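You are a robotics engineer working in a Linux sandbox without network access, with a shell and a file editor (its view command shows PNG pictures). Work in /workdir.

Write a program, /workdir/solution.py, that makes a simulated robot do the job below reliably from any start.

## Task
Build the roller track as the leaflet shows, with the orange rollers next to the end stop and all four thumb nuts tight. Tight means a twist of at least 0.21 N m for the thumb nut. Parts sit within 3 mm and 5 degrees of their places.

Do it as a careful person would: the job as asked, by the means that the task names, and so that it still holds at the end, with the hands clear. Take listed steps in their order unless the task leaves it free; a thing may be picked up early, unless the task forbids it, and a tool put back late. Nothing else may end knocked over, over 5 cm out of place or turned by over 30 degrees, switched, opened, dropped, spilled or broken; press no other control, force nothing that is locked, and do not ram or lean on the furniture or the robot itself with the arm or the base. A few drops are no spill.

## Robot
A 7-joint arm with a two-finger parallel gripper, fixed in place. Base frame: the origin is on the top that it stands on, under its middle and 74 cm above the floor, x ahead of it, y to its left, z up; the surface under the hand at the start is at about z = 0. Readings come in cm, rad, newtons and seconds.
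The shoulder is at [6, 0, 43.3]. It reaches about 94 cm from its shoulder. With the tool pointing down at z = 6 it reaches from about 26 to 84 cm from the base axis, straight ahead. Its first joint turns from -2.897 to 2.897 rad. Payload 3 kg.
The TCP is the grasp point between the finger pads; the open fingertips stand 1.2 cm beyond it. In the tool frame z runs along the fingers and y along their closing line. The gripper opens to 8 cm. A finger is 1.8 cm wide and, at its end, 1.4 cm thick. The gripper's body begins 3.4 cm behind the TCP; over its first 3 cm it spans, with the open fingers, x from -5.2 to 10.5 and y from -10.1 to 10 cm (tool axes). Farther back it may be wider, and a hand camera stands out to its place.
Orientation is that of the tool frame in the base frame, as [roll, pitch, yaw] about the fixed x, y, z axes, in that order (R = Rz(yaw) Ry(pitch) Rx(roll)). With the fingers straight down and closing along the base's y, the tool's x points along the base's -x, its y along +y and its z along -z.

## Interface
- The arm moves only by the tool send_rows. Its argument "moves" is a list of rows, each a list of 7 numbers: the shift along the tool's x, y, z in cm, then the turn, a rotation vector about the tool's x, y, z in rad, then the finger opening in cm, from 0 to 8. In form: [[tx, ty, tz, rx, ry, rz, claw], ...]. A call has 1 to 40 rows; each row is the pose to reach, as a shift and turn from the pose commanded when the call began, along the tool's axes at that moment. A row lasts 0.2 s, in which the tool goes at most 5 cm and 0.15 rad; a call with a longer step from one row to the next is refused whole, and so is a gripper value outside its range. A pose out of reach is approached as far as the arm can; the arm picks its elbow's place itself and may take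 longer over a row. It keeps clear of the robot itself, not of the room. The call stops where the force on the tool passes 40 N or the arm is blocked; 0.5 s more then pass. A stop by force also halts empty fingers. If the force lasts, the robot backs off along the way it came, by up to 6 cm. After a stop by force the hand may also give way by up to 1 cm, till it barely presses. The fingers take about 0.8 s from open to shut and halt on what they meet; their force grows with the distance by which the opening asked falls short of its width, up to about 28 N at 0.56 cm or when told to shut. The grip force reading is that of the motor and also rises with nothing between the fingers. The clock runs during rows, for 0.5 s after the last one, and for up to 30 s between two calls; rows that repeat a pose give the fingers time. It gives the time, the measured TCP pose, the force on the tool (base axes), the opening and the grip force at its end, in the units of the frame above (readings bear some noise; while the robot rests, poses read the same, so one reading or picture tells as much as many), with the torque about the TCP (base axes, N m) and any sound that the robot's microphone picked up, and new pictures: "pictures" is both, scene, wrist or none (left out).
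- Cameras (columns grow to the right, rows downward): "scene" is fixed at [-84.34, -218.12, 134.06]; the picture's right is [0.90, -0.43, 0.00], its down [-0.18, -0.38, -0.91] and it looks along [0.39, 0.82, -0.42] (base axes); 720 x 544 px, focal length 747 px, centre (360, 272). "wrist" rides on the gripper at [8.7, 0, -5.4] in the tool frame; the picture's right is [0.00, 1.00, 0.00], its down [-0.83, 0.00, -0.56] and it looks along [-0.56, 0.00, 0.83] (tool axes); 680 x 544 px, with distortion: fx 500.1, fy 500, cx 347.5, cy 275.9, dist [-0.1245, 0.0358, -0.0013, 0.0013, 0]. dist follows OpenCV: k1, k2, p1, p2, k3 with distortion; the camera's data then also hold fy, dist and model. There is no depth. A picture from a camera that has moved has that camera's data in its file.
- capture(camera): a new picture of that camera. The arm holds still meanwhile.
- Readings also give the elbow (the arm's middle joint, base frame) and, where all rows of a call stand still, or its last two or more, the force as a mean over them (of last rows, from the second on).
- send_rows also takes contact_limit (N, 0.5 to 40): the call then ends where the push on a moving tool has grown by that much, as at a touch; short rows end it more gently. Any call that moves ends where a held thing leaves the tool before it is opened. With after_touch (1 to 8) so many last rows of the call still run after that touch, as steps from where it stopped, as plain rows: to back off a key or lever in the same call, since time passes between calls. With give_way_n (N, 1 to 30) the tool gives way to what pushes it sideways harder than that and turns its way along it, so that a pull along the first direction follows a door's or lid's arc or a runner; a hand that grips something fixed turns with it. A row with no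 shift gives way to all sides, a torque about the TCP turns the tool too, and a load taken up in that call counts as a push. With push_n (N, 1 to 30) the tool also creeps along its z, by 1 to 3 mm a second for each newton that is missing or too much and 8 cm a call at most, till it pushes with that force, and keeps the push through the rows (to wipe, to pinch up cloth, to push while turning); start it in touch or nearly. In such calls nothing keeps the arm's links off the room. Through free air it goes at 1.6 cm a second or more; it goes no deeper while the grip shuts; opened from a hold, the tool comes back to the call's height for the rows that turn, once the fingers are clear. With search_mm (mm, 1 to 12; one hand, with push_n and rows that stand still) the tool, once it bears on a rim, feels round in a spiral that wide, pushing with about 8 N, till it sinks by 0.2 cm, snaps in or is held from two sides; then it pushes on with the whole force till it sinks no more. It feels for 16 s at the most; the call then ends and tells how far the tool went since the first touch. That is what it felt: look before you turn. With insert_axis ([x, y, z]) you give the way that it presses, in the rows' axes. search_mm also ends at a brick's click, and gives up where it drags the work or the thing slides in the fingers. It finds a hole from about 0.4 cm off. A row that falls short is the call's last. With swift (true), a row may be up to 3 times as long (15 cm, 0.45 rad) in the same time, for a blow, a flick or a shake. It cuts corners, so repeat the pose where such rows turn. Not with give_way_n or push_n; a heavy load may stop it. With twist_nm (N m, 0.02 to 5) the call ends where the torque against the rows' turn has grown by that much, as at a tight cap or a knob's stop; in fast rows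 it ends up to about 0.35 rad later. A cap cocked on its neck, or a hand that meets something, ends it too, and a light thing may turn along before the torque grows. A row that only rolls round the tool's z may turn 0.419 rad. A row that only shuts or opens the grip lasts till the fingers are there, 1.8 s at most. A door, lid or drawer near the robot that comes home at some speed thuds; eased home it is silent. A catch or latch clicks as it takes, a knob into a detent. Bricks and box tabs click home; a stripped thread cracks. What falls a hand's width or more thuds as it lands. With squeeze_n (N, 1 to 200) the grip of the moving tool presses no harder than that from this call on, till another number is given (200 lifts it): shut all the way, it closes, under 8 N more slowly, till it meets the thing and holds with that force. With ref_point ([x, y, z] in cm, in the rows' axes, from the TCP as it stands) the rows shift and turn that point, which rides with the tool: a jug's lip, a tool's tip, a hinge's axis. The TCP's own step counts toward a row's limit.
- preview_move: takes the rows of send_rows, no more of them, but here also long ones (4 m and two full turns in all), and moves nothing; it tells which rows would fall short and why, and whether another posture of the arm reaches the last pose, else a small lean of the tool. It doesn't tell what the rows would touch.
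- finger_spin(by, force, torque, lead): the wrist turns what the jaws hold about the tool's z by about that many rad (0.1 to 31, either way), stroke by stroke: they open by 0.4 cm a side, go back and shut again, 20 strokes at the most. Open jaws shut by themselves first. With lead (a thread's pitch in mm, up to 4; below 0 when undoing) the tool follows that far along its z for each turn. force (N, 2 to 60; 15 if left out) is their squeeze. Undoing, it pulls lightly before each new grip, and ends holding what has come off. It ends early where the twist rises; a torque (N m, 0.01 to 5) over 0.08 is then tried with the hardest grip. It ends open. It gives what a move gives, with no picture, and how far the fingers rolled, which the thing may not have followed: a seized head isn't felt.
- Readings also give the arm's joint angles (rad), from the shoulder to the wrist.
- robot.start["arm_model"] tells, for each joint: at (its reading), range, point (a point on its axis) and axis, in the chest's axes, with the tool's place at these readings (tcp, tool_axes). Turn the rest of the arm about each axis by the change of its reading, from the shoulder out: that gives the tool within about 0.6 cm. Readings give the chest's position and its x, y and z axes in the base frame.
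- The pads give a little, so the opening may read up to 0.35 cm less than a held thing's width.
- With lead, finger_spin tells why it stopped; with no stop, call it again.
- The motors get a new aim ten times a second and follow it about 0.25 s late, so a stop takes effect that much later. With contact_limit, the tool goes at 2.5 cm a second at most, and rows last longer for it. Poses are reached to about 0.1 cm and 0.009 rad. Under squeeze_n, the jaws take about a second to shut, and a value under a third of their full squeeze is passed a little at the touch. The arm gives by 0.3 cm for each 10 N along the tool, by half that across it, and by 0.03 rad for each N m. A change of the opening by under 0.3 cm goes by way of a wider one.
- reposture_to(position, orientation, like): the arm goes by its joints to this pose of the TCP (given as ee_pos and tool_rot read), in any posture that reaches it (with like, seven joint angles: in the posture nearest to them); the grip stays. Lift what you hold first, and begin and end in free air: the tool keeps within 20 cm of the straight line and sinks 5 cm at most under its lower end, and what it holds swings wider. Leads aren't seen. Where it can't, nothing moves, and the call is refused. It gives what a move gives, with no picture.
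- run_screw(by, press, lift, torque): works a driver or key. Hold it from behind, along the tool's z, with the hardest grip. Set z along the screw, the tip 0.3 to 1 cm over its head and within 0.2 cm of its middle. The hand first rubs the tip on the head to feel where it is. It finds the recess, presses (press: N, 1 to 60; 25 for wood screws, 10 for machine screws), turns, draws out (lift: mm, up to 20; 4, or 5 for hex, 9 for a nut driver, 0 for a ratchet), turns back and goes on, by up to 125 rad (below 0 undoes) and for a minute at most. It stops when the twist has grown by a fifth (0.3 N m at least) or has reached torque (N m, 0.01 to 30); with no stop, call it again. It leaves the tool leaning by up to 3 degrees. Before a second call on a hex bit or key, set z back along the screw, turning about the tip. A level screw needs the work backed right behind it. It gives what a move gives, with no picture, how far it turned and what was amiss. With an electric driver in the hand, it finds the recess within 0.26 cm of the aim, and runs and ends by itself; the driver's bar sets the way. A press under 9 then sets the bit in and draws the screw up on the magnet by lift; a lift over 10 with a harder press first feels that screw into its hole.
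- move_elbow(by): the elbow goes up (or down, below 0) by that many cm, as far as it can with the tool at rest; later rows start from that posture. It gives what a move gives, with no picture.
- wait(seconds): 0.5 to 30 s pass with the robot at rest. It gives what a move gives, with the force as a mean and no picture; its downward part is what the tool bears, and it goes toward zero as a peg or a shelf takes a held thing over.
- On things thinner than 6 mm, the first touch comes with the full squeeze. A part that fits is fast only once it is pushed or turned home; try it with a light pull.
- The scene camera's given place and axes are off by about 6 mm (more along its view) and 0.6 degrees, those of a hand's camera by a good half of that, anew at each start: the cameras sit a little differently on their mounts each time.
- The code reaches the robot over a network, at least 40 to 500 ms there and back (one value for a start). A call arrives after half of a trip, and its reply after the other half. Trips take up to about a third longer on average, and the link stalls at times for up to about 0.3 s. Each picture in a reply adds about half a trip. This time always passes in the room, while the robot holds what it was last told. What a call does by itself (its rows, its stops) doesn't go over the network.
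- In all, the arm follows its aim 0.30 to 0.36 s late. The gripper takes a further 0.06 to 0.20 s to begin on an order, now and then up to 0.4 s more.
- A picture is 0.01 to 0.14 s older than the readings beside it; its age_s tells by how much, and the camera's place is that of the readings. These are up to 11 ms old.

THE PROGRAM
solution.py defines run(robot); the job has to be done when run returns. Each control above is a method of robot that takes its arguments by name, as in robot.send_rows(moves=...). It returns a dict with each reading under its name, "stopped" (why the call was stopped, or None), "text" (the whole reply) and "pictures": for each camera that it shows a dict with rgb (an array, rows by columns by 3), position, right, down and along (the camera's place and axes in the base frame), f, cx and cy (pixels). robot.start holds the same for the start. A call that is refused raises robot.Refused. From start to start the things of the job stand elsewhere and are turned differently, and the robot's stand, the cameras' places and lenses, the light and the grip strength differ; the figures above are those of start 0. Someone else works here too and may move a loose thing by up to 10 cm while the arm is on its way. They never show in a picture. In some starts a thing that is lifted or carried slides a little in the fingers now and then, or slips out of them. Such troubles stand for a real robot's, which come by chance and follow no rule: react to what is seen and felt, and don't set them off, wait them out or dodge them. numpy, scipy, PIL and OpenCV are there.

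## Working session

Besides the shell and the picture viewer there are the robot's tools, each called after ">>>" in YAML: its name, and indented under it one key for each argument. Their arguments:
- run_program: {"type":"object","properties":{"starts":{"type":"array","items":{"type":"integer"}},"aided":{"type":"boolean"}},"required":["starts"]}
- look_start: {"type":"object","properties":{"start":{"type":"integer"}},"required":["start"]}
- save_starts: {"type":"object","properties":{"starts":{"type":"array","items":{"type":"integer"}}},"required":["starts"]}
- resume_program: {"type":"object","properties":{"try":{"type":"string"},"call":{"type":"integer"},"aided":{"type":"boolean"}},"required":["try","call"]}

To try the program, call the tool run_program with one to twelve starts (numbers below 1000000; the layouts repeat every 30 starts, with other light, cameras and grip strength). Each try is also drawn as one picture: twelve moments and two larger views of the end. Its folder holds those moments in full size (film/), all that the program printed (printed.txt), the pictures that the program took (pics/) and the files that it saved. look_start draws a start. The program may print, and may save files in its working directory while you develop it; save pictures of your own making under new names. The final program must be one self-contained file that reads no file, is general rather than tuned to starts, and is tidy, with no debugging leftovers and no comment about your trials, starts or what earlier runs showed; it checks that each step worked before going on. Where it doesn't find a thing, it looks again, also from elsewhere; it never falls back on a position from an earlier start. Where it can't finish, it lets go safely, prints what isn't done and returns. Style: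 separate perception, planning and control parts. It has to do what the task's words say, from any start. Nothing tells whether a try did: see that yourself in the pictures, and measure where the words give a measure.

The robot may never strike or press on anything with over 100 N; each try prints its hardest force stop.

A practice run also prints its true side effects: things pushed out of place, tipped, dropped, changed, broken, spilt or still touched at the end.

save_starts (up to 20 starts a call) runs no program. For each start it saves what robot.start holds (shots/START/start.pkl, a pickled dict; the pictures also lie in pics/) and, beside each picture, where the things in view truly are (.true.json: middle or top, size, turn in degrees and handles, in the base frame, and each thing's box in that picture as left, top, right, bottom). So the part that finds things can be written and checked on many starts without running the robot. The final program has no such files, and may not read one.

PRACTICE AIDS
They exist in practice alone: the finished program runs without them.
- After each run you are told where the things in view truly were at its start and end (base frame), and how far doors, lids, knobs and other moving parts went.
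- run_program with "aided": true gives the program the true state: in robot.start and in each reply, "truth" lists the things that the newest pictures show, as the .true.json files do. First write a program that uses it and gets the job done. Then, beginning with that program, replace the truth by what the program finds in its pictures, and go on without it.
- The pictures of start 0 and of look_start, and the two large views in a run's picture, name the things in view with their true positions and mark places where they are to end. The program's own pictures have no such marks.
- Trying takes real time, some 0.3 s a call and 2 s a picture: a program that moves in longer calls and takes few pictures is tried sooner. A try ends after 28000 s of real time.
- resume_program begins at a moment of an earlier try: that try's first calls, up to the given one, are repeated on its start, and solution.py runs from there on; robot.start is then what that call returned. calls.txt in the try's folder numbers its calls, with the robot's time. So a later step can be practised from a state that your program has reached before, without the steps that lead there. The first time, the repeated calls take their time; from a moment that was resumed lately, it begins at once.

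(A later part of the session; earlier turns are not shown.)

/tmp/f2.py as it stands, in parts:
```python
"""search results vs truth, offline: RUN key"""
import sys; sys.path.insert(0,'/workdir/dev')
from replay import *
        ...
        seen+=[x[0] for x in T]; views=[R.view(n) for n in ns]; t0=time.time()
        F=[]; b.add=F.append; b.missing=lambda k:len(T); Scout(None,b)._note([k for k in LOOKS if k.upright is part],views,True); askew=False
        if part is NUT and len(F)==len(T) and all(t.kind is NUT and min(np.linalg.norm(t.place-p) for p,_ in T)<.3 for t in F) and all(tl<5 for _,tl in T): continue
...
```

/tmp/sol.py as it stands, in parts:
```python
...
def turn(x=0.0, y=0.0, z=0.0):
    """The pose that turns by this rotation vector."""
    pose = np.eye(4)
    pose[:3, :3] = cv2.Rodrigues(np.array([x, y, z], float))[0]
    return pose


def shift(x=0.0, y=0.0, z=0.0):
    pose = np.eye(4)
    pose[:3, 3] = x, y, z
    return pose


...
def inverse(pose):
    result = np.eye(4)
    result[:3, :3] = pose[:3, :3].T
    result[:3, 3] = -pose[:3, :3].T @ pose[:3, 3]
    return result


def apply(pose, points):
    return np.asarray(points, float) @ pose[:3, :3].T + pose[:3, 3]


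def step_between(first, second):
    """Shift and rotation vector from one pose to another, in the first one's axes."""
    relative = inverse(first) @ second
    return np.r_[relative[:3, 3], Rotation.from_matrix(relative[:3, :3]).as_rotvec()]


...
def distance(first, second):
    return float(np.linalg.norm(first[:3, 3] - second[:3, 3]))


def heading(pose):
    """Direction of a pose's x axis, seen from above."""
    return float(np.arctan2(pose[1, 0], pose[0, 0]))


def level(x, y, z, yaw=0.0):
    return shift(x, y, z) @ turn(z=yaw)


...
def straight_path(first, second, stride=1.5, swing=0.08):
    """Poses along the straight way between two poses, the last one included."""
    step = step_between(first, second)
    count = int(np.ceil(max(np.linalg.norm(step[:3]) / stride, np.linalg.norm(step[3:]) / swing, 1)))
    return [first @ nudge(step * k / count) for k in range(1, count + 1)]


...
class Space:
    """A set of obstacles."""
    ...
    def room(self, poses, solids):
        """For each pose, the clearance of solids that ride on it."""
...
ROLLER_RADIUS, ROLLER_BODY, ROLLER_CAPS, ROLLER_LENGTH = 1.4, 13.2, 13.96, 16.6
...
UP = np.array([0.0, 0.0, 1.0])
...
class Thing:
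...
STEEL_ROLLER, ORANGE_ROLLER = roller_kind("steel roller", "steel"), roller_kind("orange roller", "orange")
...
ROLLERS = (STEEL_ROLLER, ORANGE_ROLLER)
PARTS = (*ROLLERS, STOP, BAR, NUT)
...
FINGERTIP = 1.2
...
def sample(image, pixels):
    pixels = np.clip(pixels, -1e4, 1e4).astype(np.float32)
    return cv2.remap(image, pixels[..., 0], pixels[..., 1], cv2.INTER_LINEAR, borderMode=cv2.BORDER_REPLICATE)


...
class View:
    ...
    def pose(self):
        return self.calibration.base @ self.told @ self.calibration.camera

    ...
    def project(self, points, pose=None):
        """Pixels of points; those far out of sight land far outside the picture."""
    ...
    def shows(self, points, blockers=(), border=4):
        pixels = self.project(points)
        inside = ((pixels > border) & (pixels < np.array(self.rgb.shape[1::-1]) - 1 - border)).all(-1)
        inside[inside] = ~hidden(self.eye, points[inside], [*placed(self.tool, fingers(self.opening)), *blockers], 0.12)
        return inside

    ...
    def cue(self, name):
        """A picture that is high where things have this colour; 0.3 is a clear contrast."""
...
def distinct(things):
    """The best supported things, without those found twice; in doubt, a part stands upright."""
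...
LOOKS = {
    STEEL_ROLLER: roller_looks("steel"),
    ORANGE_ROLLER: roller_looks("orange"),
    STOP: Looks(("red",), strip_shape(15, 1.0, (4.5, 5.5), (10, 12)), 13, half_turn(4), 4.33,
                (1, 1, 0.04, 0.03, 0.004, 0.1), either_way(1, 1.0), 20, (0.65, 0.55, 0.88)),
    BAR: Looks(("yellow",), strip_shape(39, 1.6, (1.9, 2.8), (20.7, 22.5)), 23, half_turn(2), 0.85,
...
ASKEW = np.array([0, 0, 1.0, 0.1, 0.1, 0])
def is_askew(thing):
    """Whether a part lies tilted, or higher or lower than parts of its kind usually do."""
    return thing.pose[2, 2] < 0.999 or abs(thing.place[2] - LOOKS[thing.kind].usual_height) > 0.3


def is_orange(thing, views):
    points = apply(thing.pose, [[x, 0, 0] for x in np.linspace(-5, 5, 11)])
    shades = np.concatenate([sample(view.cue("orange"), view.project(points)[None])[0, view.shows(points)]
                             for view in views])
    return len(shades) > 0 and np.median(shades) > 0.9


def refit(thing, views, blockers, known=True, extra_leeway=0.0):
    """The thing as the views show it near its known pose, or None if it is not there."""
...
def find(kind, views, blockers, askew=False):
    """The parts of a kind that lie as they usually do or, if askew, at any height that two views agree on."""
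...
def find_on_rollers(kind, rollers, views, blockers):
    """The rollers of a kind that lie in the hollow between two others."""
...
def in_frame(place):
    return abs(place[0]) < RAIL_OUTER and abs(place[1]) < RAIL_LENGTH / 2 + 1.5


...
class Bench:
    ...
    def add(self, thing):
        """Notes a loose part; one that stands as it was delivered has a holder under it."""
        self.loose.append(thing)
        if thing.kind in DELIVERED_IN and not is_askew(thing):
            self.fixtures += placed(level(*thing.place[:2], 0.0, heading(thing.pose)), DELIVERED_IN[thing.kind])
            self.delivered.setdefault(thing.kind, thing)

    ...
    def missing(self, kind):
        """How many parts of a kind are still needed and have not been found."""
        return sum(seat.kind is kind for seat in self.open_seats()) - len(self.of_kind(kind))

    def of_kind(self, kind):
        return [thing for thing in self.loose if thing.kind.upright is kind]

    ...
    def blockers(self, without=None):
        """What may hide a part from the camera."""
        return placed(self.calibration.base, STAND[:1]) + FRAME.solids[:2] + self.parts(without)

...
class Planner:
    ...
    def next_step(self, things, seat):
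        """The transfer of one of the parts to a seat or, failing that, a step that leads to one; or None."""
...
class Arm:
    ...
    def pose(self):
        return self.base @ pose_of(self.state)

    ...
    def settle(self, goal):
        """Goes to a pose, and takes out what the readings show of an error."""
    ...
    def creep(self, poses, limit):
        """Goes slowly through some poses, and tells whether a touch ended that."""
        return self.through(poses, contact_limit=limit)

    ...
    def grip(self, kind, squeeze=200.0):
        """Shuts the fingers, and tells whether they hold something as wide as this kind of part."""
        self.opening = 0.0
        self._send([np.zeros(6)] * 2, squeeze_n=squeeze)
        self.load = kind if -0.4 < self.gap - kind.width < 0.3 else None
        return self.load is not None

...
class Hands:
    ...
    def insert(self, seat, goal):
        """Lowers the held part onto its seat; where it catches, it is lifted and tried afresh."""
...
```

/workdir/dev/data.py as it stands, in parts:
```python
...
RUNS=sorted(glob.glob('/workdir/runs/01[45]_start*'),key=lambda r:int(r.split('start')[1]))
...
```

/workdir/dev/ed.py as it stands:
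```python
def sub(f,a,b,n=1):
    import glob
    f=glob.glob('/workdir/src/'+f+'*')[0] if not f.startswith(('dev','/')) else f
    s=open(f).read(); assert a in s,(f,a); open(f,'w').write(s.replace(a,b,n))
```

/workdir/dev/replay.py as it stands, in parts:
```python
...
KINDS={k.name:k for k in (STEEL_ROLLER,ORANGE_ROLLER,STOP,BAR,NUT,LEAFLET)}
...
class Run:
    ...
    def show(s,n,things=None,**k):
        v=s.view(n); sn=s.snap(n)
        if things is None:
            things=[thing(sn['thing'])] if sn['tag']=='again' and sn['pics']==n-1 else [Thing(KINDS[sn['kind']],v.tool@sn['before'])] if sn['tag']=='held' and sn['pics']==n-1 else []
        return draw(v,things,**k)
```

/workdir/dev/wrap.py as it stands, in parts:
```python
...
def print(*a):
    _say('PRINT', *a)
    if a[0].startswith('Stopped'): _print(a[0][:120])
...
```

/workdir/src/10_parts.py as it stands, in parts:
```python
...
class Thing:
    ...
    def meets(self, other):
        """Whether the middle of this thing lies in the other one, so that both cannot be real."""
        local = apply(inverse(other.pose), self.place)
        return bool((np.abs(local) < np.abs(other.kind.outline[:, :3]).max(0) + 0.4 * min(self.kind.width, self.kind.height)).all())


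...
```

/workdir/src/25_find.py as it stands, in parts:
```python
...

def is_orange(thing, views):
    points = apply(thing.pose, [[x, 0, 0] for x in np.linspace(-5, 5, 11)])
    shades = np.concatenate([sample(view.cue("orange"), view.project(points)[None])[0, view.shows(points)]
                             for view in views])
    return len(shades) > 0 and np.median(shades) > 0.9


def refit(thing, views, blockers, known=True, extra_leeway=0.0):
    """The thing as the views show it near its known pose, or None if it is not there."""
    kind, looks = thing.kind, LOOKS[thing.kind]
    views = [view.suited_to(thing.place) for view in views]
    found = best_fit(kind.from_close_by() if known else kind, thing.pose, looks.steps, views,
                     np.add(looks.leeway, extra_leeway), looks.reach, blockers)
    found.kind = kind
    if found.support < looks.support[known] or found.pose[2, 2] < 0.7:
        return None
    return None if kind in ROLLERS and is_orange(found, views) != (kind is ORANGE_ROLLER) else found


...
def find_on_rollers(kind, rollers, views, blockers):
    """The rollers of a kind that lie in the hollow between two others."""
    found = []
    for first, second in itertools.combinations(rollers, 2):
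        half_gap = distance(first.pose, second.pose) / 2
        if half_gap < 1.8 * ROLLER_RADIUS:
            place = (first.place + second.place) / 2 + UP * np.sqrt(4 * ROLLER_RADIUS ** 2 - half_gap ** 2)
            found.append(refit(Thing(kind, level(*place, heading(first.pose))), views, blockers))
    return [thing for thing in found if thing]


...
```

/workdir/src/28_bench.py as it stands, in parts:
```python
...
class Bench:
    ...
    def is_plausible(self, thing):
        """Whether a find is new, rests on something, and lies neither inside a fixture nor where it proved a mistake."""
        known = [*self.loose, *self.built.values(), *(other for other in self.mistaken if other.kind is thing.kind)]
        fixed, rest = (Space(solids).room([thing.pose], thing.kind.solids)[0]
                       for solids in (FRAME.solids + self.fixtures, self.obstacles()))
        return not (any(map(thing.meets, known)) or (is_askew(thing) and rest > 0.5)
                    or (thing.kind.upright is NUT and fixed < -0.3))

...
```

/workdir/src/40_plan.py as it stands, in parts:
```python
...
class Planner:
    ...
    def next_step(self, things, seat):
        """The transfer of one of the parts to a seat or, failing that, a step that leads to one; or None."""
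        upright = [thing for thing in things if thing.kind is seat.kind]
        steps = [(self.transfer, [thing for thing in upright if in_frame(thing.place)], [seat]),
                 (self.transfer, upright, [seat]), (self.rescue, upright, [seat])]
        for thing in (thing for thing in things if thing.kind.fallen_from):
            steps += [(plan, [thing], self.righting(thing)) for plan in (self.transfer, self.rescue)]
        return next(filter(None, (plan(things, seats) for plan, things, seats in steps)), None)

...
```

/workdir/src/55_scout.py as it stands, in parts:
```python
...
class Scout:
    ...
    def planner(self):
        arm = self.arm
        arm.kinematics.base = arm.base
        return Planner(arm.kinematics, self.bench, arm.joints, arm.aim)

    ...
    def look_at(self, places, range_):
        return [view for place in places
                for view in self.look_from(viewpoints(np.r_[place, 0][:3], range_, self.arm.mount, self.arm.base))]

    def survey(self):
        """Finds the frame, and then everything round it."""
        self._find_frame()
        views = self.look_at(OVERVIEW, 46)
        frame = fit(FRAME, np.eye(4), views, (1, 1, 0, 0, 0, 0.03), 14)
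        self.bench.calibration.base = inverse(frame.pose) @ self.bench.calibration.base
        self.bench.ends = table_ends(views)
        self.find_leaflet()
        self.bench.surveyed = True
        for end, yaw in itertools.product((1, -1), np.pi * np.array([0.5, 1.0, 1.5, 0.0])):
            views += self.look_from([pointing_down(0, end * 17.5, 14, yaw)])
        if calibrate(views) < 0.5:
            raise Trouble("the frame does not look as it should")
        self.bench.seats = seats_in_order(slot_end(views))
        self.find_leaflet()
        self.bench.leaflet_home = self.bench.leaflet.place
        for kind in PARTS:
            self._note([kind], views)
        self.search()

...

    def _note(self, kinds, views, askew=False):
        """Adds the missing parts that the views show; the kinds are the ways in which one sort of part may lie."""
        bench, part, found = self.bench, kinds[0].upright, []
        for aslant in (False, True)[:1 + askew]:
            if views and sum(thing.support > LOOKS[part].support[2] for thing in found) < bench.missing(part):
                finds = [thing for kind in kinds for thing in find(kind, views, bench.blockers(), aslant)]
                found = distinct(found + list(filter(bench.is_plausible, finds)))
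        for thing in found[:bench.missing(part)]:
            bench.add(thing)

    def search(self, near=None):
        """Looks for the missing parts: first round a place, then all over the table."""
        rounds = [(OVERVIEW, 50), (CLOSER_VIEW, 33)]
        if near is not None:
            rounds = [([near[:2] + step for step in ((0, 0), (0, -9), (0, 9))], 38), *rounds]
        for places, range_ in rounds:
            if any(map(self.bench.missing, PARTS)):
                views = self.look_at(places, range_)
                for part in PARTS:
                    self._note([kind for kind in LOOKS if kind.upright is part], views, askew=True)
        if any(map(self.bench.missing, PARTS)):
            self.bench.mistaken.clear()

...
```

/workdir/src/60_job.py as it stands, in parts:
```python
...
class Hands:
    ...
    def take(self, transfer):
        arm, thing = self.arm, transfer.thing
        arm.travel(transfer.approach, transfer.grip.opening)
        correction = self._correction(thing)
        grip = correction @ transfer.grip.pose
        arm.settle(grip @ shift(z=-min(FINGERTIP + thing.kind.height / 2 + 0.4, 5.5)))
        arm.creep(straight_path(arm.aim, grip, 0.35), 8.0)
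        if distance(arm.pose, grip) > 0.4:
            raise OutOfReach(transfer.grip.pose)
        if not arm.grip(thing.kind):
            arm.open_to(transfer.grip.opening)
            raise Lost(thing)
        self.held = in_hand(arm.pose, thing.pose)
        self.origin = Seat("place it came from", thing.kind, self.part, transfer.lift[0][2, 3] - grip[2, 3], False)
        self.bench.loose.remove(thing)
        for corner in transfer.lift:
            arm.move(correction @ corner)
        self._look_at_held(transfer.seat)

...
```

```bash
cd /workdir; cat > /tmp/e4.py <<'E'
import sys; sys.path.insert(0,'/workdir/dev')
from ed import sub
sub('10','''        """Whether the middle of this thing lies in the other one, so that both cannot be real."""
        local = apply(inverse(other.pose), self.place)
        return bool((np.abs(local) < np.abs(other.kind.outline[:, :3]).max(0) + 0.4 * min(self.kind.width, self.kind.height)).all())
''','''        """Whether this thing reaches so far into the other one that both cannot be real."""
        return Space(other.solids).room([self.pose], self.kind.solids)[0] < -0.28 * min(self.kind.width, self.kind.height)
''')
sub('25','''def is_orange(thing, views):
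    points = apply(thing.pose, [[x, 0, 0] for x in np.linspace(-5, 5, 11)])
    shades = np.concatenate([sample(view.cue("orange"), view.project(points)[None])[0, view.shows(points)]
                             for view in views])
    return len(shades) > 0 and np.median(shades) > 0.9
''','''def is_certain(thing):
    return thing.support > LOOKS[thing.kind].support[2]


def shade(roller, cue, views, percentile=50):
    """The value of a cue along the middle of a roller; -inf if that is out of sight."""
    points = apply(roller.pose, [[x, 0, 0] for x in np.linspace(-5, 5, 11)])
    shades = [value for view in views for value in sample(view.cue(cue), view.project(points)[None])[0, view.shows(points)]]
    return np.percentile(shades, percentile) if shades else -np.inf
''')
sub('25','is_orange(found, views) != (kind is ORANGE_ROLLER)','(shade(found, "orange", views) > 0.9) != (kind is ORANGE_ROLLER)')
sub('25','''    """The rollers of a kind that lie in the hollow between two others."""
    found = []
    for first, second in itertools.combinations(rollers, 2):
        half_gap = distance(first.pose, second.pose) / 2
        if half_gap < 1.8 * ROLLER_RADIUS:
            place = (first.place + second.place) / 2 + UP * np.sqrt(4 * ROLLER_RADIUS ** 2 - half_gap ** 2)
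            found.append(refit(Thing(kind, level(*place, heading(first.pose))), views, blockers))
    return [thing for thing in found if thing]
''','''    """The rollers of a kind that lie in the hollow between two others, which is dark when it is empty."""
    found = []
    for pair in itertools.combinations(rollers, 2):
        half_gap = distance(*(roller.pose for roller in pair)) / 2
        if half_gap < 1.8 * ROLLER_RADIUS:
            place = (pair[0].place + pair[1].place) / 2 + UP * np.sqrt(4 * ROLLER_RADIUS ** 2 - half_gap ** 2)
            rough = Thing(kind, level(*place, heading(pair[0].pose)))
            bright = kind is ORANGE_ROLLER or (shade(rough, "steel", views, 25)
                                               > max(shade(roller, "steel", views, 25) for roller in pair) - 0.3)
            fitted = refit(rough, views, blockers) if bright else None
            if fitted:
                found.append(Thing(kind, rough.pose @ shift(step_between(rough.pose, fitted.pose)[0]), fitted.support + 0.1))
    return found
''')
s=open('/workdir/src/55_scout.py').read()
a=s.index('    def _note('); b=s.index('    def search(')
s=s[:a]+'''    def _finds(self, kinds, views, askew=False):
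        """The plausible new parts that the views show."""
        bench = self.bench
        finds = [thing for kind in kinds for thing in find(kind, views, bench.blockers(), askew)]
        if kinds[0] in ROLLERS:
            rollers = [thing for thing in (*bench.loose, *bench.built.values()) if thing.kind in ROLLERS]
            finds += find_on_rollers(kinds[0], rollers, views, bench.blockers())
        return list(filter(bench.is_plausible, finds))

    def _bears_out(self, thing):
        """Whether a look from closer by shows a doubtful part too."""
        found = refit(thing, self.look_at([thing.place], 24), self.bench.blockers(), extra_leeway=ASKEW / 2)
        if found is None or found.support < 0.7:
            self.bench.mistaken.append(thing)
        return thing not in self.bench.mistaken

    def _note(self, part, views):
        """Adds the missing parts of a kind that the views show, in whatever way they lie."""
        bench, found = self.bench, []
        for askew in (False, True):
            if sum(map(is_certain, found)) < bench.missing(part):
                found = distinct(found + self._finds([kind for kind in LOOKS if kind.upright is part], views, askew))
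        for thing in found[:bench.missing(part) + 2]:
            if bench.missing(part) and (is_certain(thing) or self._bears_out(thing)):
                bench.add(thing)

'''+s[b:]
open('/workdir/src/55_scout.py','w').write(s)
sub('55','''            self._note([kind], views)
''','''            for thing in distinct(self._finds([kind], views))[:self.bench.missing(kind)]:
                self.bench.add(thing)
''')
sub('55','''                for part in PARTS:
                    self._note([kind for kind in LOOKS if kind.upright is part], views, askew=True)
''','''                for part in PARTS if views else ():
                    self._note(part, views)
''')
sub('28','known = [*self.loose, *self.built.values(), *(other','known = [*self.loose, *self.built.values(), self.leaflet, *(other')
sub('40','if in_frame(thing.place)], [seat]),','if in_frame(thing.place) or is_askew(thing)], [seat]),')
sub('60','''        arm.settle(grip @ shift(z=-min(FINGERTIP + thing.kind.height / 2 + 0.4, 5.5)))
        arm.creep(straight_path(arm.aim, grip, 0.35), 8.0)
''','''        above = grip @ shift(z=-min(FINGERTIP + thing.kind.height / 2 + 0.4, 5.5))
        if not arm.creep(straight_path(arm.aim, above, 0.5), 8.0):
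            arm.settle(above)
            arm.creep(straight_path(arm.aim, grip, 0.35), 8.0)
''')
E
python /tmp/e4.py; sed -i 's/Scout(None,b)._note(\[k for k in LOOKS if k.upright is part\],views,True)/S=Scout(None,b); S._bears_out=lambda t:True; b.missing=lambda k:len(T)-len(F); S._note(part,views)/' dev/f2.py
cat > dev/stuck.py <<'E'
"""replans the 'cannot get at' moments: RUNS"""
import sys; sys.path.insert(0,'/workdir/dev')
from replay import *
KN={v:k for k,v in KINDS.items()}
def cases(pats,what='cannot get at'):
    for d in sum((sorted(glob.glob('/workdir/runs/'+a)) for a in pats),[]):
        try: R=Run(d)
        except Exception: continue
        seen=set()
        for i,sn in enumerate(R.snaps):
            if sn['tag']=='trouble' and what in sn['what']:
                adv=[x for x in R.snaps[:i] if x['tag']=='advance'][-1]; P=R.planner(adv); seat=[s for s in P.bench.seats if s.name==adv['seat']][0]
                T=P.bench.of_kind(seat.kind); key=(seat.kind.name,len(T))
                if key in seen: continue
                seen.add(key); yield d[-11:],R,P,seat,T
def desc(t): return '%s%s y%.2f t%s'%(KN[t.kind],t.place.round(1),heading(t.pose),t.pose[2,:2].round(2))
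if __name__=='__main__':
    for name,R,P,seat,T in cases(sys.argv[1:]):
        t0=time.time(); s=P.next_step(T,seat)
        print(name,[desc(t) for t in T],'->',None if s is None else ('drag',(s.end-s.touch)[:3,3].round(1)) if isinstance(s,Drag) else (s.seat.name,step_between(s.thing.pose@turn(x=np.pi),s.grip.pose).round(2),s.grip.opening),'%.0fs'%(time.time()-t0),flush=True)
E
(python dev/f2.py steel '026*' > /tmp/f2_steel.txt 2>&1 &); python dev/stuck.py '026*' 2>&1 | sed 's/array//g; s/  */ /g; s/, /,/g'
```

```text
026_start61 ['guide bar[-12.2 1.2 0.9] y1.56 t[0. 0.]','guide bar[-23.2 -4.8 0.7] y1.43 t[0. 0.]'] -> None 8s
026_start62 ['steel roller[ 0.6 31.9 2.3] y0.01 t[0. 0.]','steel roller[ 0.6 36.5 2.4] y-0.00 t[0. 0.]','steel roller[13.9 12.3 2.4] y1.59 t[0. 0.]'] -> ('steel roller in notch 5',([ 0. ,0.1 ,-0.35,0. ,0. ,0. ]),3.1) 0s
026_start62 ['steel roller[ 0.6 36.5 2.4] y-0.00 t[0. 0.]','steel roller[13.9 12.3 2.4] y1.59 t[0. 0.]'] -> ('steel roller in notch 6',([ 0. ,0.1 ,-0.35,0. ,0. ,-3.14]),3.1) 0s
026_start62 ['steel roller[13.9 12.3 2.4] y1.59 t[0. 0.]'] -> None 0s
026_start62 ['end stop[-14.5 -34.3 4.3] y-1.57 t[0. 0.]'] -> ('end stop in its slot',([ 1.5,0. ,-1.1,0. ,0. ,0. ]),2.6) 1s
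026_start64 ['steel roller[ 0.5 43.5 2.4] y-0.00 t[0. 0.]'] -> None 0s
026_start64 ['orange roller[ 0.5 40.7 2.3] y-0.00 t[0. 0.]'] -> None 0s
026_start64 ['flat stop[-11.6 -25.8 3.4] y-0.51 t[0.15 0.54]'] -> None 0s
026_start65 ['steel roller[ 0.1 17.2 1.2] y0.00 t[-0. -0.01]'] -> None 0s
026_start66 ['slant nut[-17.7 13.3 1.1] y2.03 t[0. 0.]'] -> None 0s
026_start67 ['flat stop[ -0.1 -25.4 3.8] y-0.11 t[-0.08 0.62]'] -> None 0s
026_start69 ['steel roller[ 0.6 32.1 2.4] y-0.00 t[0. 0.]','steel roller[ 0.2 44. 2.4] y-0.03 t[ 0.06 -0. ]'] -> ('steel roller in notch 6',([-0. ,-0.1,-0.1,0. ,0. ,0. ]),3.1) 0s
026_start69 ['steel roller[ 0.2 44. 2.4] y-0.03 t[ 0.06 -0. ]'] -> None 0s
026_start69 ['orange roller[ 0.5 40.7 2.4] y0.00 t[0. 0.]'] -> None 0s
026_start69 ['edge nut[-11.5 19. 1.3] y-1.54 t[0. 0.]'] -> None 0s
026_start72 ['steel roller[ 0.2 44. 2.3] y0.00 t[0. 0.]'] -> None 0s
026_start72 ['orange roller[ 0.5 40.8 2.4] y0.00 t[0. 0.]'] -> ('orange roller in notch 9',([-0. ,0.44,-0.9 ,-0. ,0.85,-3.02]),3.1) 0s
026_start72 ['guide bar[12.8 0. 0.8] y1.55 t[0. 0.]'] -> None 3s
026_start73 ['steel roller[ 0.6 36.3 2.4] y-0.00 t[0. 0.]','steel roller[12.8 17. 2.4] y1.53 t[0. 0.]'] -> ('steel roller in notch 6',([ 0. ,0.1 ,-0.35,-0. ,0. ,-3.14]),3.1) 1s
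026_start73 ['steel roller[12.8 17. 2.4] y1.53 t[0. 0.]'] -> None 0s
026_start73 ['edge nut[10.1 -7.9 6.7] y3.11 t[-0.26 0.01]'] -> None 0s
026_start78 ['steel roller[ 0.4 24.8 1.3] y0.01 t[-0. 0.]'] -> ('steel roller in notch 7',([ 0. ,-0.02,-1. ,0. ,-0.19,-3.14]),3.1) 0s
026_start79 ['guide bar[-12.2 -1.7 0.9] y-1.55 t[0. 0.]','guide bar[-11.7 -1.1 2.7] y-1.55 t[ 0.01 -0.11]'] -> None 8s
```

```bash
cd /workdir && ls && wc -l src/*.py && cat /tmp/f2_steel.txt | tail -40 && ps aux | grep python | head
```

```text
dev
pics
runs
shots
solution.py
src
start0
trace.txt
   169 src/00_head.py
   235 src/10_parts.py
   263 src/20_view.py
   229 src/25_find.py
   117 src/28_bench.py
    96 src/30_kin.py
   144 src/35_route.py
   344 src/40_plan.py
   188 src/50_arm.py
   162 src/55_scout.py
   332 src/60_job.py
  2279 total
start61 p25 [([0.1, -12.8, 5.4], 9)] ->  [('steel roller', '0.71', [0.1, 0.0, -0.1], 3)] 36s
start61 p52 [([0.5, 27.6, 2.4], 9)] ->  [('steel roller', '0.85', [0.1, -0.0, -0.1], 0)] 7s
agent    10422  0.0  0.0   4320  2624 ?        S    08:13   0:00 grep python
```

```bash
cd /workdir && cat src/00_head.py src/10_parts.py
```

```text
"""Builds the roller track shown on the leaflet.

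Order of work: seven steel rollers, two orange rollers, the end stop, the two
guide bars, the four thumb nuts.

Lengths are in cm, angles in rad, poses are 4 x 4 matrices. Once the blue frame
is found, all poses are given in track coordinates: the origin is on the table
under the frame's middle, x runs across the track away from the robot, y along
the track and z up.
"""
import copy
import itertools
from contextlib import suppress
from dataclasses import dataclass, field

import cv2
import numpy as np
from scipy import ndimage
from scipy.spatial.transform import Rotation


class Trouble(Exception):
    """A step did not work out."""


# =============================================================================
# Geometry
# =============================================================================

def turn(x=0.0, y=0.0, z=0.0):
    """The pose that turns by this rotation vector."""
    pose = np.eye(4)
    pose[:3, :3] = cv2.Rodrigues(np.array([x, y, z], float))[0]
    return pose


def shift(x=0.0, y=0.0, z=0.0):
    pose = np.eye(4)
    pose[:3, 3] = x, y, z
    return pose


def nudge(step):
    """The pose of six numbers: a shift, then a rotation vector."""
    return shift(*step[:3]) @ turn(*step[3:])


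def inverse(pose):
    result = np.eye(4)
    result[:3, :3] = pose[:3, :3].T
    result[:3, 3] = -pose[:3, :3].T @ pose[:3, 3]
    return result


def apply(pose, points):
    return np.asarray(points, float) @ pose[:3, :3].T + pose[:3, 3]


def step_between(first, second):
    """Shift and rotation vector from one pose to another, in the first one's axes."""
    relative = inverse(first) @ second
    return np.r_[relative[:3, 3], Rotation.from_matrix(relative[:3, :3]).as_rotvec()]


def is_small(step, length, angle):
    return np.linalg.norm(step[:3]) < length and np.linalg.norm(step[3:]) < angle


def distance(first, second):
    return float(np.linalg.norm(first[:3, 3] - second[:3, 3]))


def heading(pose):
    """Direction of a pose's x axis, seen from above."""
    return float(np.arctan2(pose[1, 0], pose[0, 0]))


def level(x, y, z, yaw=0.0):
    return shift(x, y, z) @ turn(z=yaw)


def pointing_down(x, y, z, yaw):
    """Tool pose with the fingers down and the camera on the side given by yaw."""
    return level(x, y, z, yaw) @ turn(x=np.pi)


def raised(pose, height):
    return shift(z=height) @ pose


def straight_path(first, second, stride=1.5, swing=0.08):
    """Poses along the straight way between two poses, the last one included."""
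    step = step_between(first, second)
    count = int(np.ceil(max(np.linalg.norm(step[:3]) / stride, np.linalg.norm(step[3:]) / swing, 1)))
    return [first @ nudge(step * k / count) for k in range(1, count + 1)]


def along(start, corners, stride=1.0):
    """Poses along the straight lines from a pose through some corners."""
    return [pose for first, second in zip([start, *corners], corners) for pose in straight_path(first, second, stride)]


def box(centre, size, rounding=0.0):
    """A box as (pose, half sizes of its core, radius of its rounding)."""
    return shift(*centre), np.array(size, float) / 2 - rounding, rounding


def span(xs, ys, zs, rounding=0.0):
    """A box given by its extent along each axis."""
    extents = np.array([xs, ys, zs], float)
    return box(extents.mean(1), np.abs(extents[:, 1] - extents[:, 0]), rounding)


def placed(pose, boxes):
    return [(pose @ own, half, rounding) for own, half, rounding in boxes]


def corners(solid):
    pose, half, rounding = solid
    return apply(pose, np.array(list(itertools.product((-1, 1), repeat=3))) * (half + rounding))


def stacked(solids):
    return tuple(np.array(column) for column in zip(*solids))


def extents(poses, halves, roundings):
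    """Half sizes of upright boxes round the given ones."""
    return np.einsum("...ab,...b->...a", np.abs(poses[..., :3, :3]), halves) + roundings[..., None]


def separation(first, second):
    """A lower bound on the distances between pairs of boxes; below zero where they overlap."""
    (first_poses, first_halves, first_roundings), (second_poses, second_halves, second_roundings) = first, second
    turns = first_poses[:, :3, :3].transpose(0, 2, 1) @ second_poses[:, :3, :3]
    centres = np.einsum("nba,nb->na", first_poses[:, :3, :3], second_poses[:, :3, 3] - first_poses[:, :3, 3])
    there = centres
    for _ in range(4):
        here = np.clip(there, -first_halves, first_halves)
        local = np.clip(np.einsum("nba,nb->na", turns, here - centres), -second_halves, second_halves)
        there = centres + np.einsum("nab,nb->na", turns, local)
    own, other = np.broadcast_to(np.eye(3), turns.shape), turns.transpose(0, 2, 1)
    axes = np.concatenate([own, other, np.cross(own[:, :, None], other[:, None]).reshape(-1, 9, 3),
                           (there - here)[:, None]], 1)
    lengths = np.linalg.norm(axes, axis=2)
    gaps = (np.abs(np.einsum("nka,na->nk", axes, centres)) - np.einsum("nka,na->nk", np.abs(axes), first_halves)
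            - np.einsum("nka,na->nk", np.abs(axes @ turns), second_halves))
    return np.where(lengths > 1e-6, gaps / (lengths + 1e-12), -np.inf).max(1) - first_roundings - second_roundings


class Space:
    """A set of obstacles."""
    HORIZON = 3.0

    def __init__(self, solids):
        self.boxes = stacked(solids)
        self.extents = extents(*self.boxes)

    def room(self, poses, solids):
        """For each pose, the clearance of solids that ride on it."""
        own, halves, roundings = stacked(solids)
        moved = np.array(poses)[:, None] @ own
        apart = (np.abs(moved[:, :, None, :3, 3] - self.boxes[0][:, :3, 3])
                 - extents(moved, halves, roundings)[:, :, None] - self.extents)
        pose, solid, obstacle = np.nonzero(apart.max(-1) < self.HORIZON)
        result = np.full(len(moved), self.HORIZON)
        np.minimum.at(result, pose, separation((moved[pose, solid], halves[solid], roundings[solid]),
                                               [column[obstacle] for column in self.boxes]))
        return result

# =============================================================================
# The parts: their sizes, their outlines and the room they take
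# =============================================================================

CUES = ("blue", "yellow", "red", "orange", "seam", "steel", "black", "light", "any")

RAIL_LENGTH, RAIL_INNER, RAIL_OUTER, RAIL_TOP = 47.0, 7.2, 9.8, 5.0
NOTCHES = 4.6 * np.arange(-4, 5)
ROLLER_SEAT = 4.25
SLOT, SLOT_FLOOR = 21.7, 2.0
STUD_ACROSS, STUD_ALONG, STUD_TOP = 8.7, 16.1, 7.8
ROLLER_RADIUS, ROLLER_BODY, ROLLER_CAPS, ROLLER_LENGTH = 1.4, 13.2, 13.96, 16.6
CAP_RADIUS = 1.35
STOP_SIZE = (16.6, 0.6, 7.5)
BAR_SIZE = (40.0, 2.2, 1.8)
NUT_RADIUS, NUT_COLLAR, NUT_HEIGHT, NUT_HEAD, THREAD_PITCH = 1.4, 0.8, 1.6, 1.1, 0.1
LEAFLET_WIDTH, LEAFLET_HEIGHT, LEAFLET_RUN, LEAFLET_DEPTH = 42.0, 26.5, 15.3, 19.6

UP = np.array([0.0, 0.0, 1.0])
NOTHING = np.zeros(3)


def edge(start, end, outward, faces, cue, spacing):
    """Samples along an edge; they show where just one of the two faces is in sight.

    Each sample is a row: point, tangent, outward direction, the faces' normals, cue, rounding.
    """
    length = np.linalg.norm(end - start)
    count = max(1, round(length / spacing))
    return [[*(start + (end - start) * (k + 0.5) / count), *((end - start) / length),
             *outward, *faces[0], *faces[1], CUES.index(cue), 0.0] for k in range(count)]


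def polygon_sides(points, height):
    """Start, end and outward normal of each side of a counter-clockwise polygon."""
    points = np.c_[points, np.full(len(points), height)]
    for start, end in zip(points, np.roll(points, -1, 0)):
        normal = np.cross(end - start, UP)
        yield start, end, normal / np.linalg.norm(normal)


def prism_outline(points, low, high, cue, spacing, bottom=True):
    sides = list(polygon_sides(points, low))
    rise, rows = UP * (high - low), []
    for (start, end, normal), (_, _, before) in zip(sides, sides[-1:] + sides):
        rows += edge(start + rise, end + rise, normal + UP, (normal, UP), cue, spacing)
        rows += edge(start, start + rise, normal + before, (normal, before), cue, spacing / 2)
        if bottom:
            rows += edge(start, end, normal - UP, (normal, -UP), cue, spacing)
    return np.array(rows)


def rim_outline(points, height, cue, spacing, hole=False):
    """The border of an upward face, or of a hole in it."""
    return np.array([row for start, end, normal in polygon_sides(points, height)
                     for row in edge(start, end, -normal if hole else normal, (UP, NOTHING), cue, spacing)])


def moved_outline(pose, outline):
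    result = outline.copy()
    result[:, :15] = (outline[:, :15].reshape(-1, 3) @ pose[:3, :3].T).reshape(-1, 15)
    result[:, :3] += pose[:3, 3]
    return result


def circle(radius, count=24, x=0.0):
    angles = 2 * np.pi * np.arange(count) / count
    return np.c_[x + radius * np.cos(angles), radius * np.sin(angles)]


def rectangle(length, width):
    return np.array([[1, -1], [1, 1], [-1, 1], [-1, -1]]) * [length / 2, width / 2]


def box_outline(solid, cue, spacing):
    pose, half, rounding = solid
    outline = prism_outline(rectangle(*(2 * half[:2])), -half[2], half[2], cue, spacing)
    outline[:, 16] = rounding
    return moved_outline(pose, outline)


@dataclass(frozen=True, eq=False)
class Kind:
    """A kind of part, as it lies: its origin is its middle, and the fingers take it across its width, along y."""
    name: str
    outline: np.ndarray
    solids: list
    width: float = 0.0
    height: float = 0.0
    symmetry: int = 2
    fallen_from: "Kind" = None

    @property
    def upright(self):
        return self.fallen_from or self

    def fallen(self, attitude, width, height, symmetry):
        """This kind as it lies when it has fallen over."""
        return Kind(self.name, moved_outline(attitude, self.outline), placed(attitude, self.solids), width, height, symmetry, self)

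    def from_close_by(self, origin=np.eye(4)):
        """This kind with its own axes at the given pose, and with any contrast taken for a grey edge."""
        outline = moved_outline(origin, self.outline)
        outline[outline[:, 15] >= CUES.index("steel"), 15] = CUES.index("any")
        return Kind(self.name, outline, placed(origin, self.solids))


@dataclass(eq=False)
class Thing:
    kind: Kind
    pose: np.ndarray
    support: float = 1.0

    @property
    def solids(self):
        return placed(self.pose, self.kind.solids)

    @property
    def place(self):
        return self.pose[:3, 3]

    def meets(self, other):
        """Whether this thing reaches so far into the other one that both cannot be real."""
        return Space(other.solids).room([self.pose], self.kind.solids)[0] < -0.28 * min(self.kind.width, self.kind.height)


def frame_kind():
    def rails(top):
        return [span((side * RAIL_INNER, side * RAIL_OUTER), (-RAIL_LENGTH / 2, RAIL_LENGTH / 2), (0, top))
                for side in (-1, 1)]

    bevel = 0.08
    ties = [span((-RAIL_INNER, RAIL_INNER), (side * 16, side * 19), (0, 0.55)) for side in (-1, 1)]
    outline = np.vstack([box_outline(solid, "blue", 0.7) for solid in rails(RAIL_TOP - bevel) + ties])
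    return Kind("frame", outline, rails(RAIL_TOP) + ties)


def roller_kind(name, cue):
    """Each half of a roller shows the flanks of its body, a black cap, and the seam between them."""
    sides = list(polygon_sides(circle(ROLLER_RADIUS, 36), 0.0))
    body = UP * ROLLER_BODY / 2
    rows = list(prism_outline(circle(CAP_RADIUS, 36), ROLLER_BODY / 2, ROLLER_CAPS / 2, "black", 0.2, bottom=False))
    for (start, end, normal), (_, _, before) in zip(sides, sides[-1:] + sides):
        rows += edge(start, start + 0.95 * body, normal + before, (normal, before), cue, 0.5)
        rows += edge(start + body, end + body, -UP, (normal, NOTHING), "seam", 0.25)
    outline = [moved_outline(turn(y=side * np.pi / 2), np.array(rows)) for side in (-1, 1)]
    # The solid is a little slim, as a finger may brush a roller in its cradle.
    solids = [box(NOTHING, (ROLLER_CAPS + 1.2, 2.4, 2 * ROLLER_RADIUS), 1.15), box(NOTHING, (ROLLER_LENGTH, 0.8, 0.8), 0.3)]
    return Kind(name, np.vstack(outline), solids, 2 * ROLLER_RADIUS, 2 * ROLLER_RADIUS)


def bar_kind():
    solid = box(NOTHING, BAR_SIZE, 0.07)
    holes = [rim_outline(circle(0.42, 20, side * STUD_ALONG), BAR_SIZE[2] / 2, "light", 1.0, hole=True)
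             for side in (-1, 1)]
    return Kind("guide bar", np.vstack([box_outline(solid, "yellow", 0.4), *holes]), [solid], *BAR_SIZE[1:])


def nut_kind():
    """The outline is that of a skin drawn over the head and the narrow collar under it."""
    top, neck = NUT_HEIGHT / 2, NUT_HEIGHT / 2 - NUT_HEAD
    head = circle(NUT_RADIUS - 0.03)
    outline = [prism_outline(head, neck, top, "black", 0.4, bottom=False),
               rim_outline(circle(0.35, 16), top, "light", 1.0, hole=True)]
    for (start, end, normal), collar in zip(polygon_sides(head, neck), polygon_sides(circle(NUT_COLLAR), -top)):
        slope = (normal * (neck + top) - UP * (NUT_RADIUS - NUT_COLLAR)) / np.hypot(neck + top, NUT_RADIUS - NUT_COLLAR)
        outline += [edge(start, end, normal + slope, (normal, slope), "black", 0.4),
                    edge(*collar[:2], slope - UP, (slope, -UP), "black", 0.4)]
    solid = box(NOTHING, (2 * NUT_RADIUS, 2 * NUT_RADIUS, NUT_HEIGHT), 0.7)
    return Kind("thumb nut", np.vstack(outline), [solid], 2 * NUT_RADIUS - 0.1, NUT_HEIGHT, 12)


def leaflet_kind():
    """The leaflet's origin is the middle of its front foot; its face leans back along x.

    Its two sides make the outline, as the foot lies in the frame's shadow.
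    """
    slant = np.hypot(LEAFLET_HEIGHT, LEAFLET_RUN)
    face = shift(LEAFLET_RUN / 2, 0, LEAFLET_HEIGHT / 2) @ turn(y=-np.arctan2(LEAFLET_HEIGHT, LEAFLET_RUN))
    border = rim_outline(rectangle(0.9 * slant, LEAFLET_WIDTH), 0.0, "steel", 0.5)
    outline = moved_outline(face, border[np.abs(border[:, 7]) > 0.5])
    solids = [*placed(face, [span((-slant / 2, slant / 2), (-LEAFLET_WIDTH / 2, LEAFLET_WIDTH / 2), (-4, 0))]),
              span((LEAFLET_RUN, LEAFLET_DEPTH), (-LEAFLET_WIDTH / 2, LEAFLET_WIDTH / 2), (0, LEAFLET_HEIGHT - 2))]
    return Kind("leaflet", outline, solids)


FRAME, BAR, NUT, LEAFLET = frame_kind(), bar_kind(), nut_kind(), leaflet_kind()
STEEL_ROLLER, ORANGE_ROLLER = roller_kind("steel roller", "steel"), roller_kind("orange roller", "orange")
STOP = Kind("end stop", box_outline(box(NOTHING, STOP_SIZE, 0.14), "red", 0.25), [box(NOTHING, STOP_SIZE)], *STOP_SIZE[1:])
ROLLERS = (STEEL_ROLLER, ORANGE_ROLLER)
PARTS = (*ROLLERS, STOP, BAR, NUT)

NUT_ASLANT = NUT.fallen(turn(y=0.73), NUT.width, 2.2, 1)
NUT_ON_EDGE = NUT.fallen(turn(y=np.pi / 2), NUT.width, NUT.width, 1)
NUT_ON_HEAD = NUT.fallen(turn(y=np.pi), NUT.width, NUT.height, 2)
FLAT_STOP = STOP.fallen(turn(x=np.pi / 2), STOP.height, STOP.width, 2)
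UPENDED_STOP = STOP.fallen(turn(y=np.pi / 2), STOP.width, STOP_SIZE[0], 2)

STUDS = [box((x, y, (RAIL_TOP + STUD_TOP) / 2), (0.6, 0.6, STUD_TOP - RAIL_TOP), 0.25)
         for x in (-STUD_ACROSS, STUD_ACROSS) for y in (-STUD_ALONG, STUD_ALONG)]

# What a roller and the stop are delivered in, relative to the table under their middle.
CRADLE = [span((-8.6, 8.6), (-2.2, 2.2), (0, 0.5)), *[span((side * 7.2, side * 8.6), (-2.2, 2.2), (0, 2.9)) for side in (-1, 1)]]
HOLDER = [span((-5.7, 5.7), (-1.8, 1.8), (0, 3.0))]

# The robot's own shape: the stand in base axes, the hand in tool axes.
STAND = [span((-30, 14.7), (-13, 21.6), (7, 10)), box((0, 0, 0), (22, 22, 28), 10.0),
         span((-15, 15.8), (-11, 11), (10, 50), 8.0)]
PALM = [span((-2.0, 2.0), (-10.15, 10.15), (-3.4, -12.6)), span((-2.5, 2.5), (-10.15, 10.15), (-4.2, -12.6)),
        span((-3.2, 3.2), (-10.15, 10.15), (-6.0, -12.6)), span((-5.2, 0), (-2.6, 2.6), (-4.4, -9.0)),
        span((3, 10.6), (-2.0, 2.0), (-5.0, -10.5)), span((-6.0, 6.0), (-6.0, 6.0), (-9, -29), 4.0)]
FINGERTIP = 1.2


def fingers(opening):
    return [solid for side in (-1, 1) for solid in (
        span((-0.9, 0.9), (side * opening / 2, side * (opening / 2 + 1.4)), (-0.7, FINGERTIP), 0.1),
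        span((-1.0, 1.0), (side * (opening / 2 + 0.3), side * (opening / 2 + 1.9)), (-1.6, -0.7), 0.4),
        span((-1.05, 1.05), (side * opening / 2, side * (opening / 2 + 2.7)), (-3.4, -1.5), 0.4))]


def hand(opening):
    return PALM + fingers(opening)


def in_hand(tool, pose):
    """A part's pose in the tool's axes once the pads have centred it and squared it up."""
    held = inverse(tool) @ pose
    across = np.array([0.0, np.copysign(1.0, held[1, 1]), 0.0])
    up = held[:3, 2] * [1, 0, 1]
    up /= np.linalg.norm(up)
    held[:3, :3] = np.c_[np.cross(across, up), across, up]
    held[1, 3] = 0.0
    return held
```

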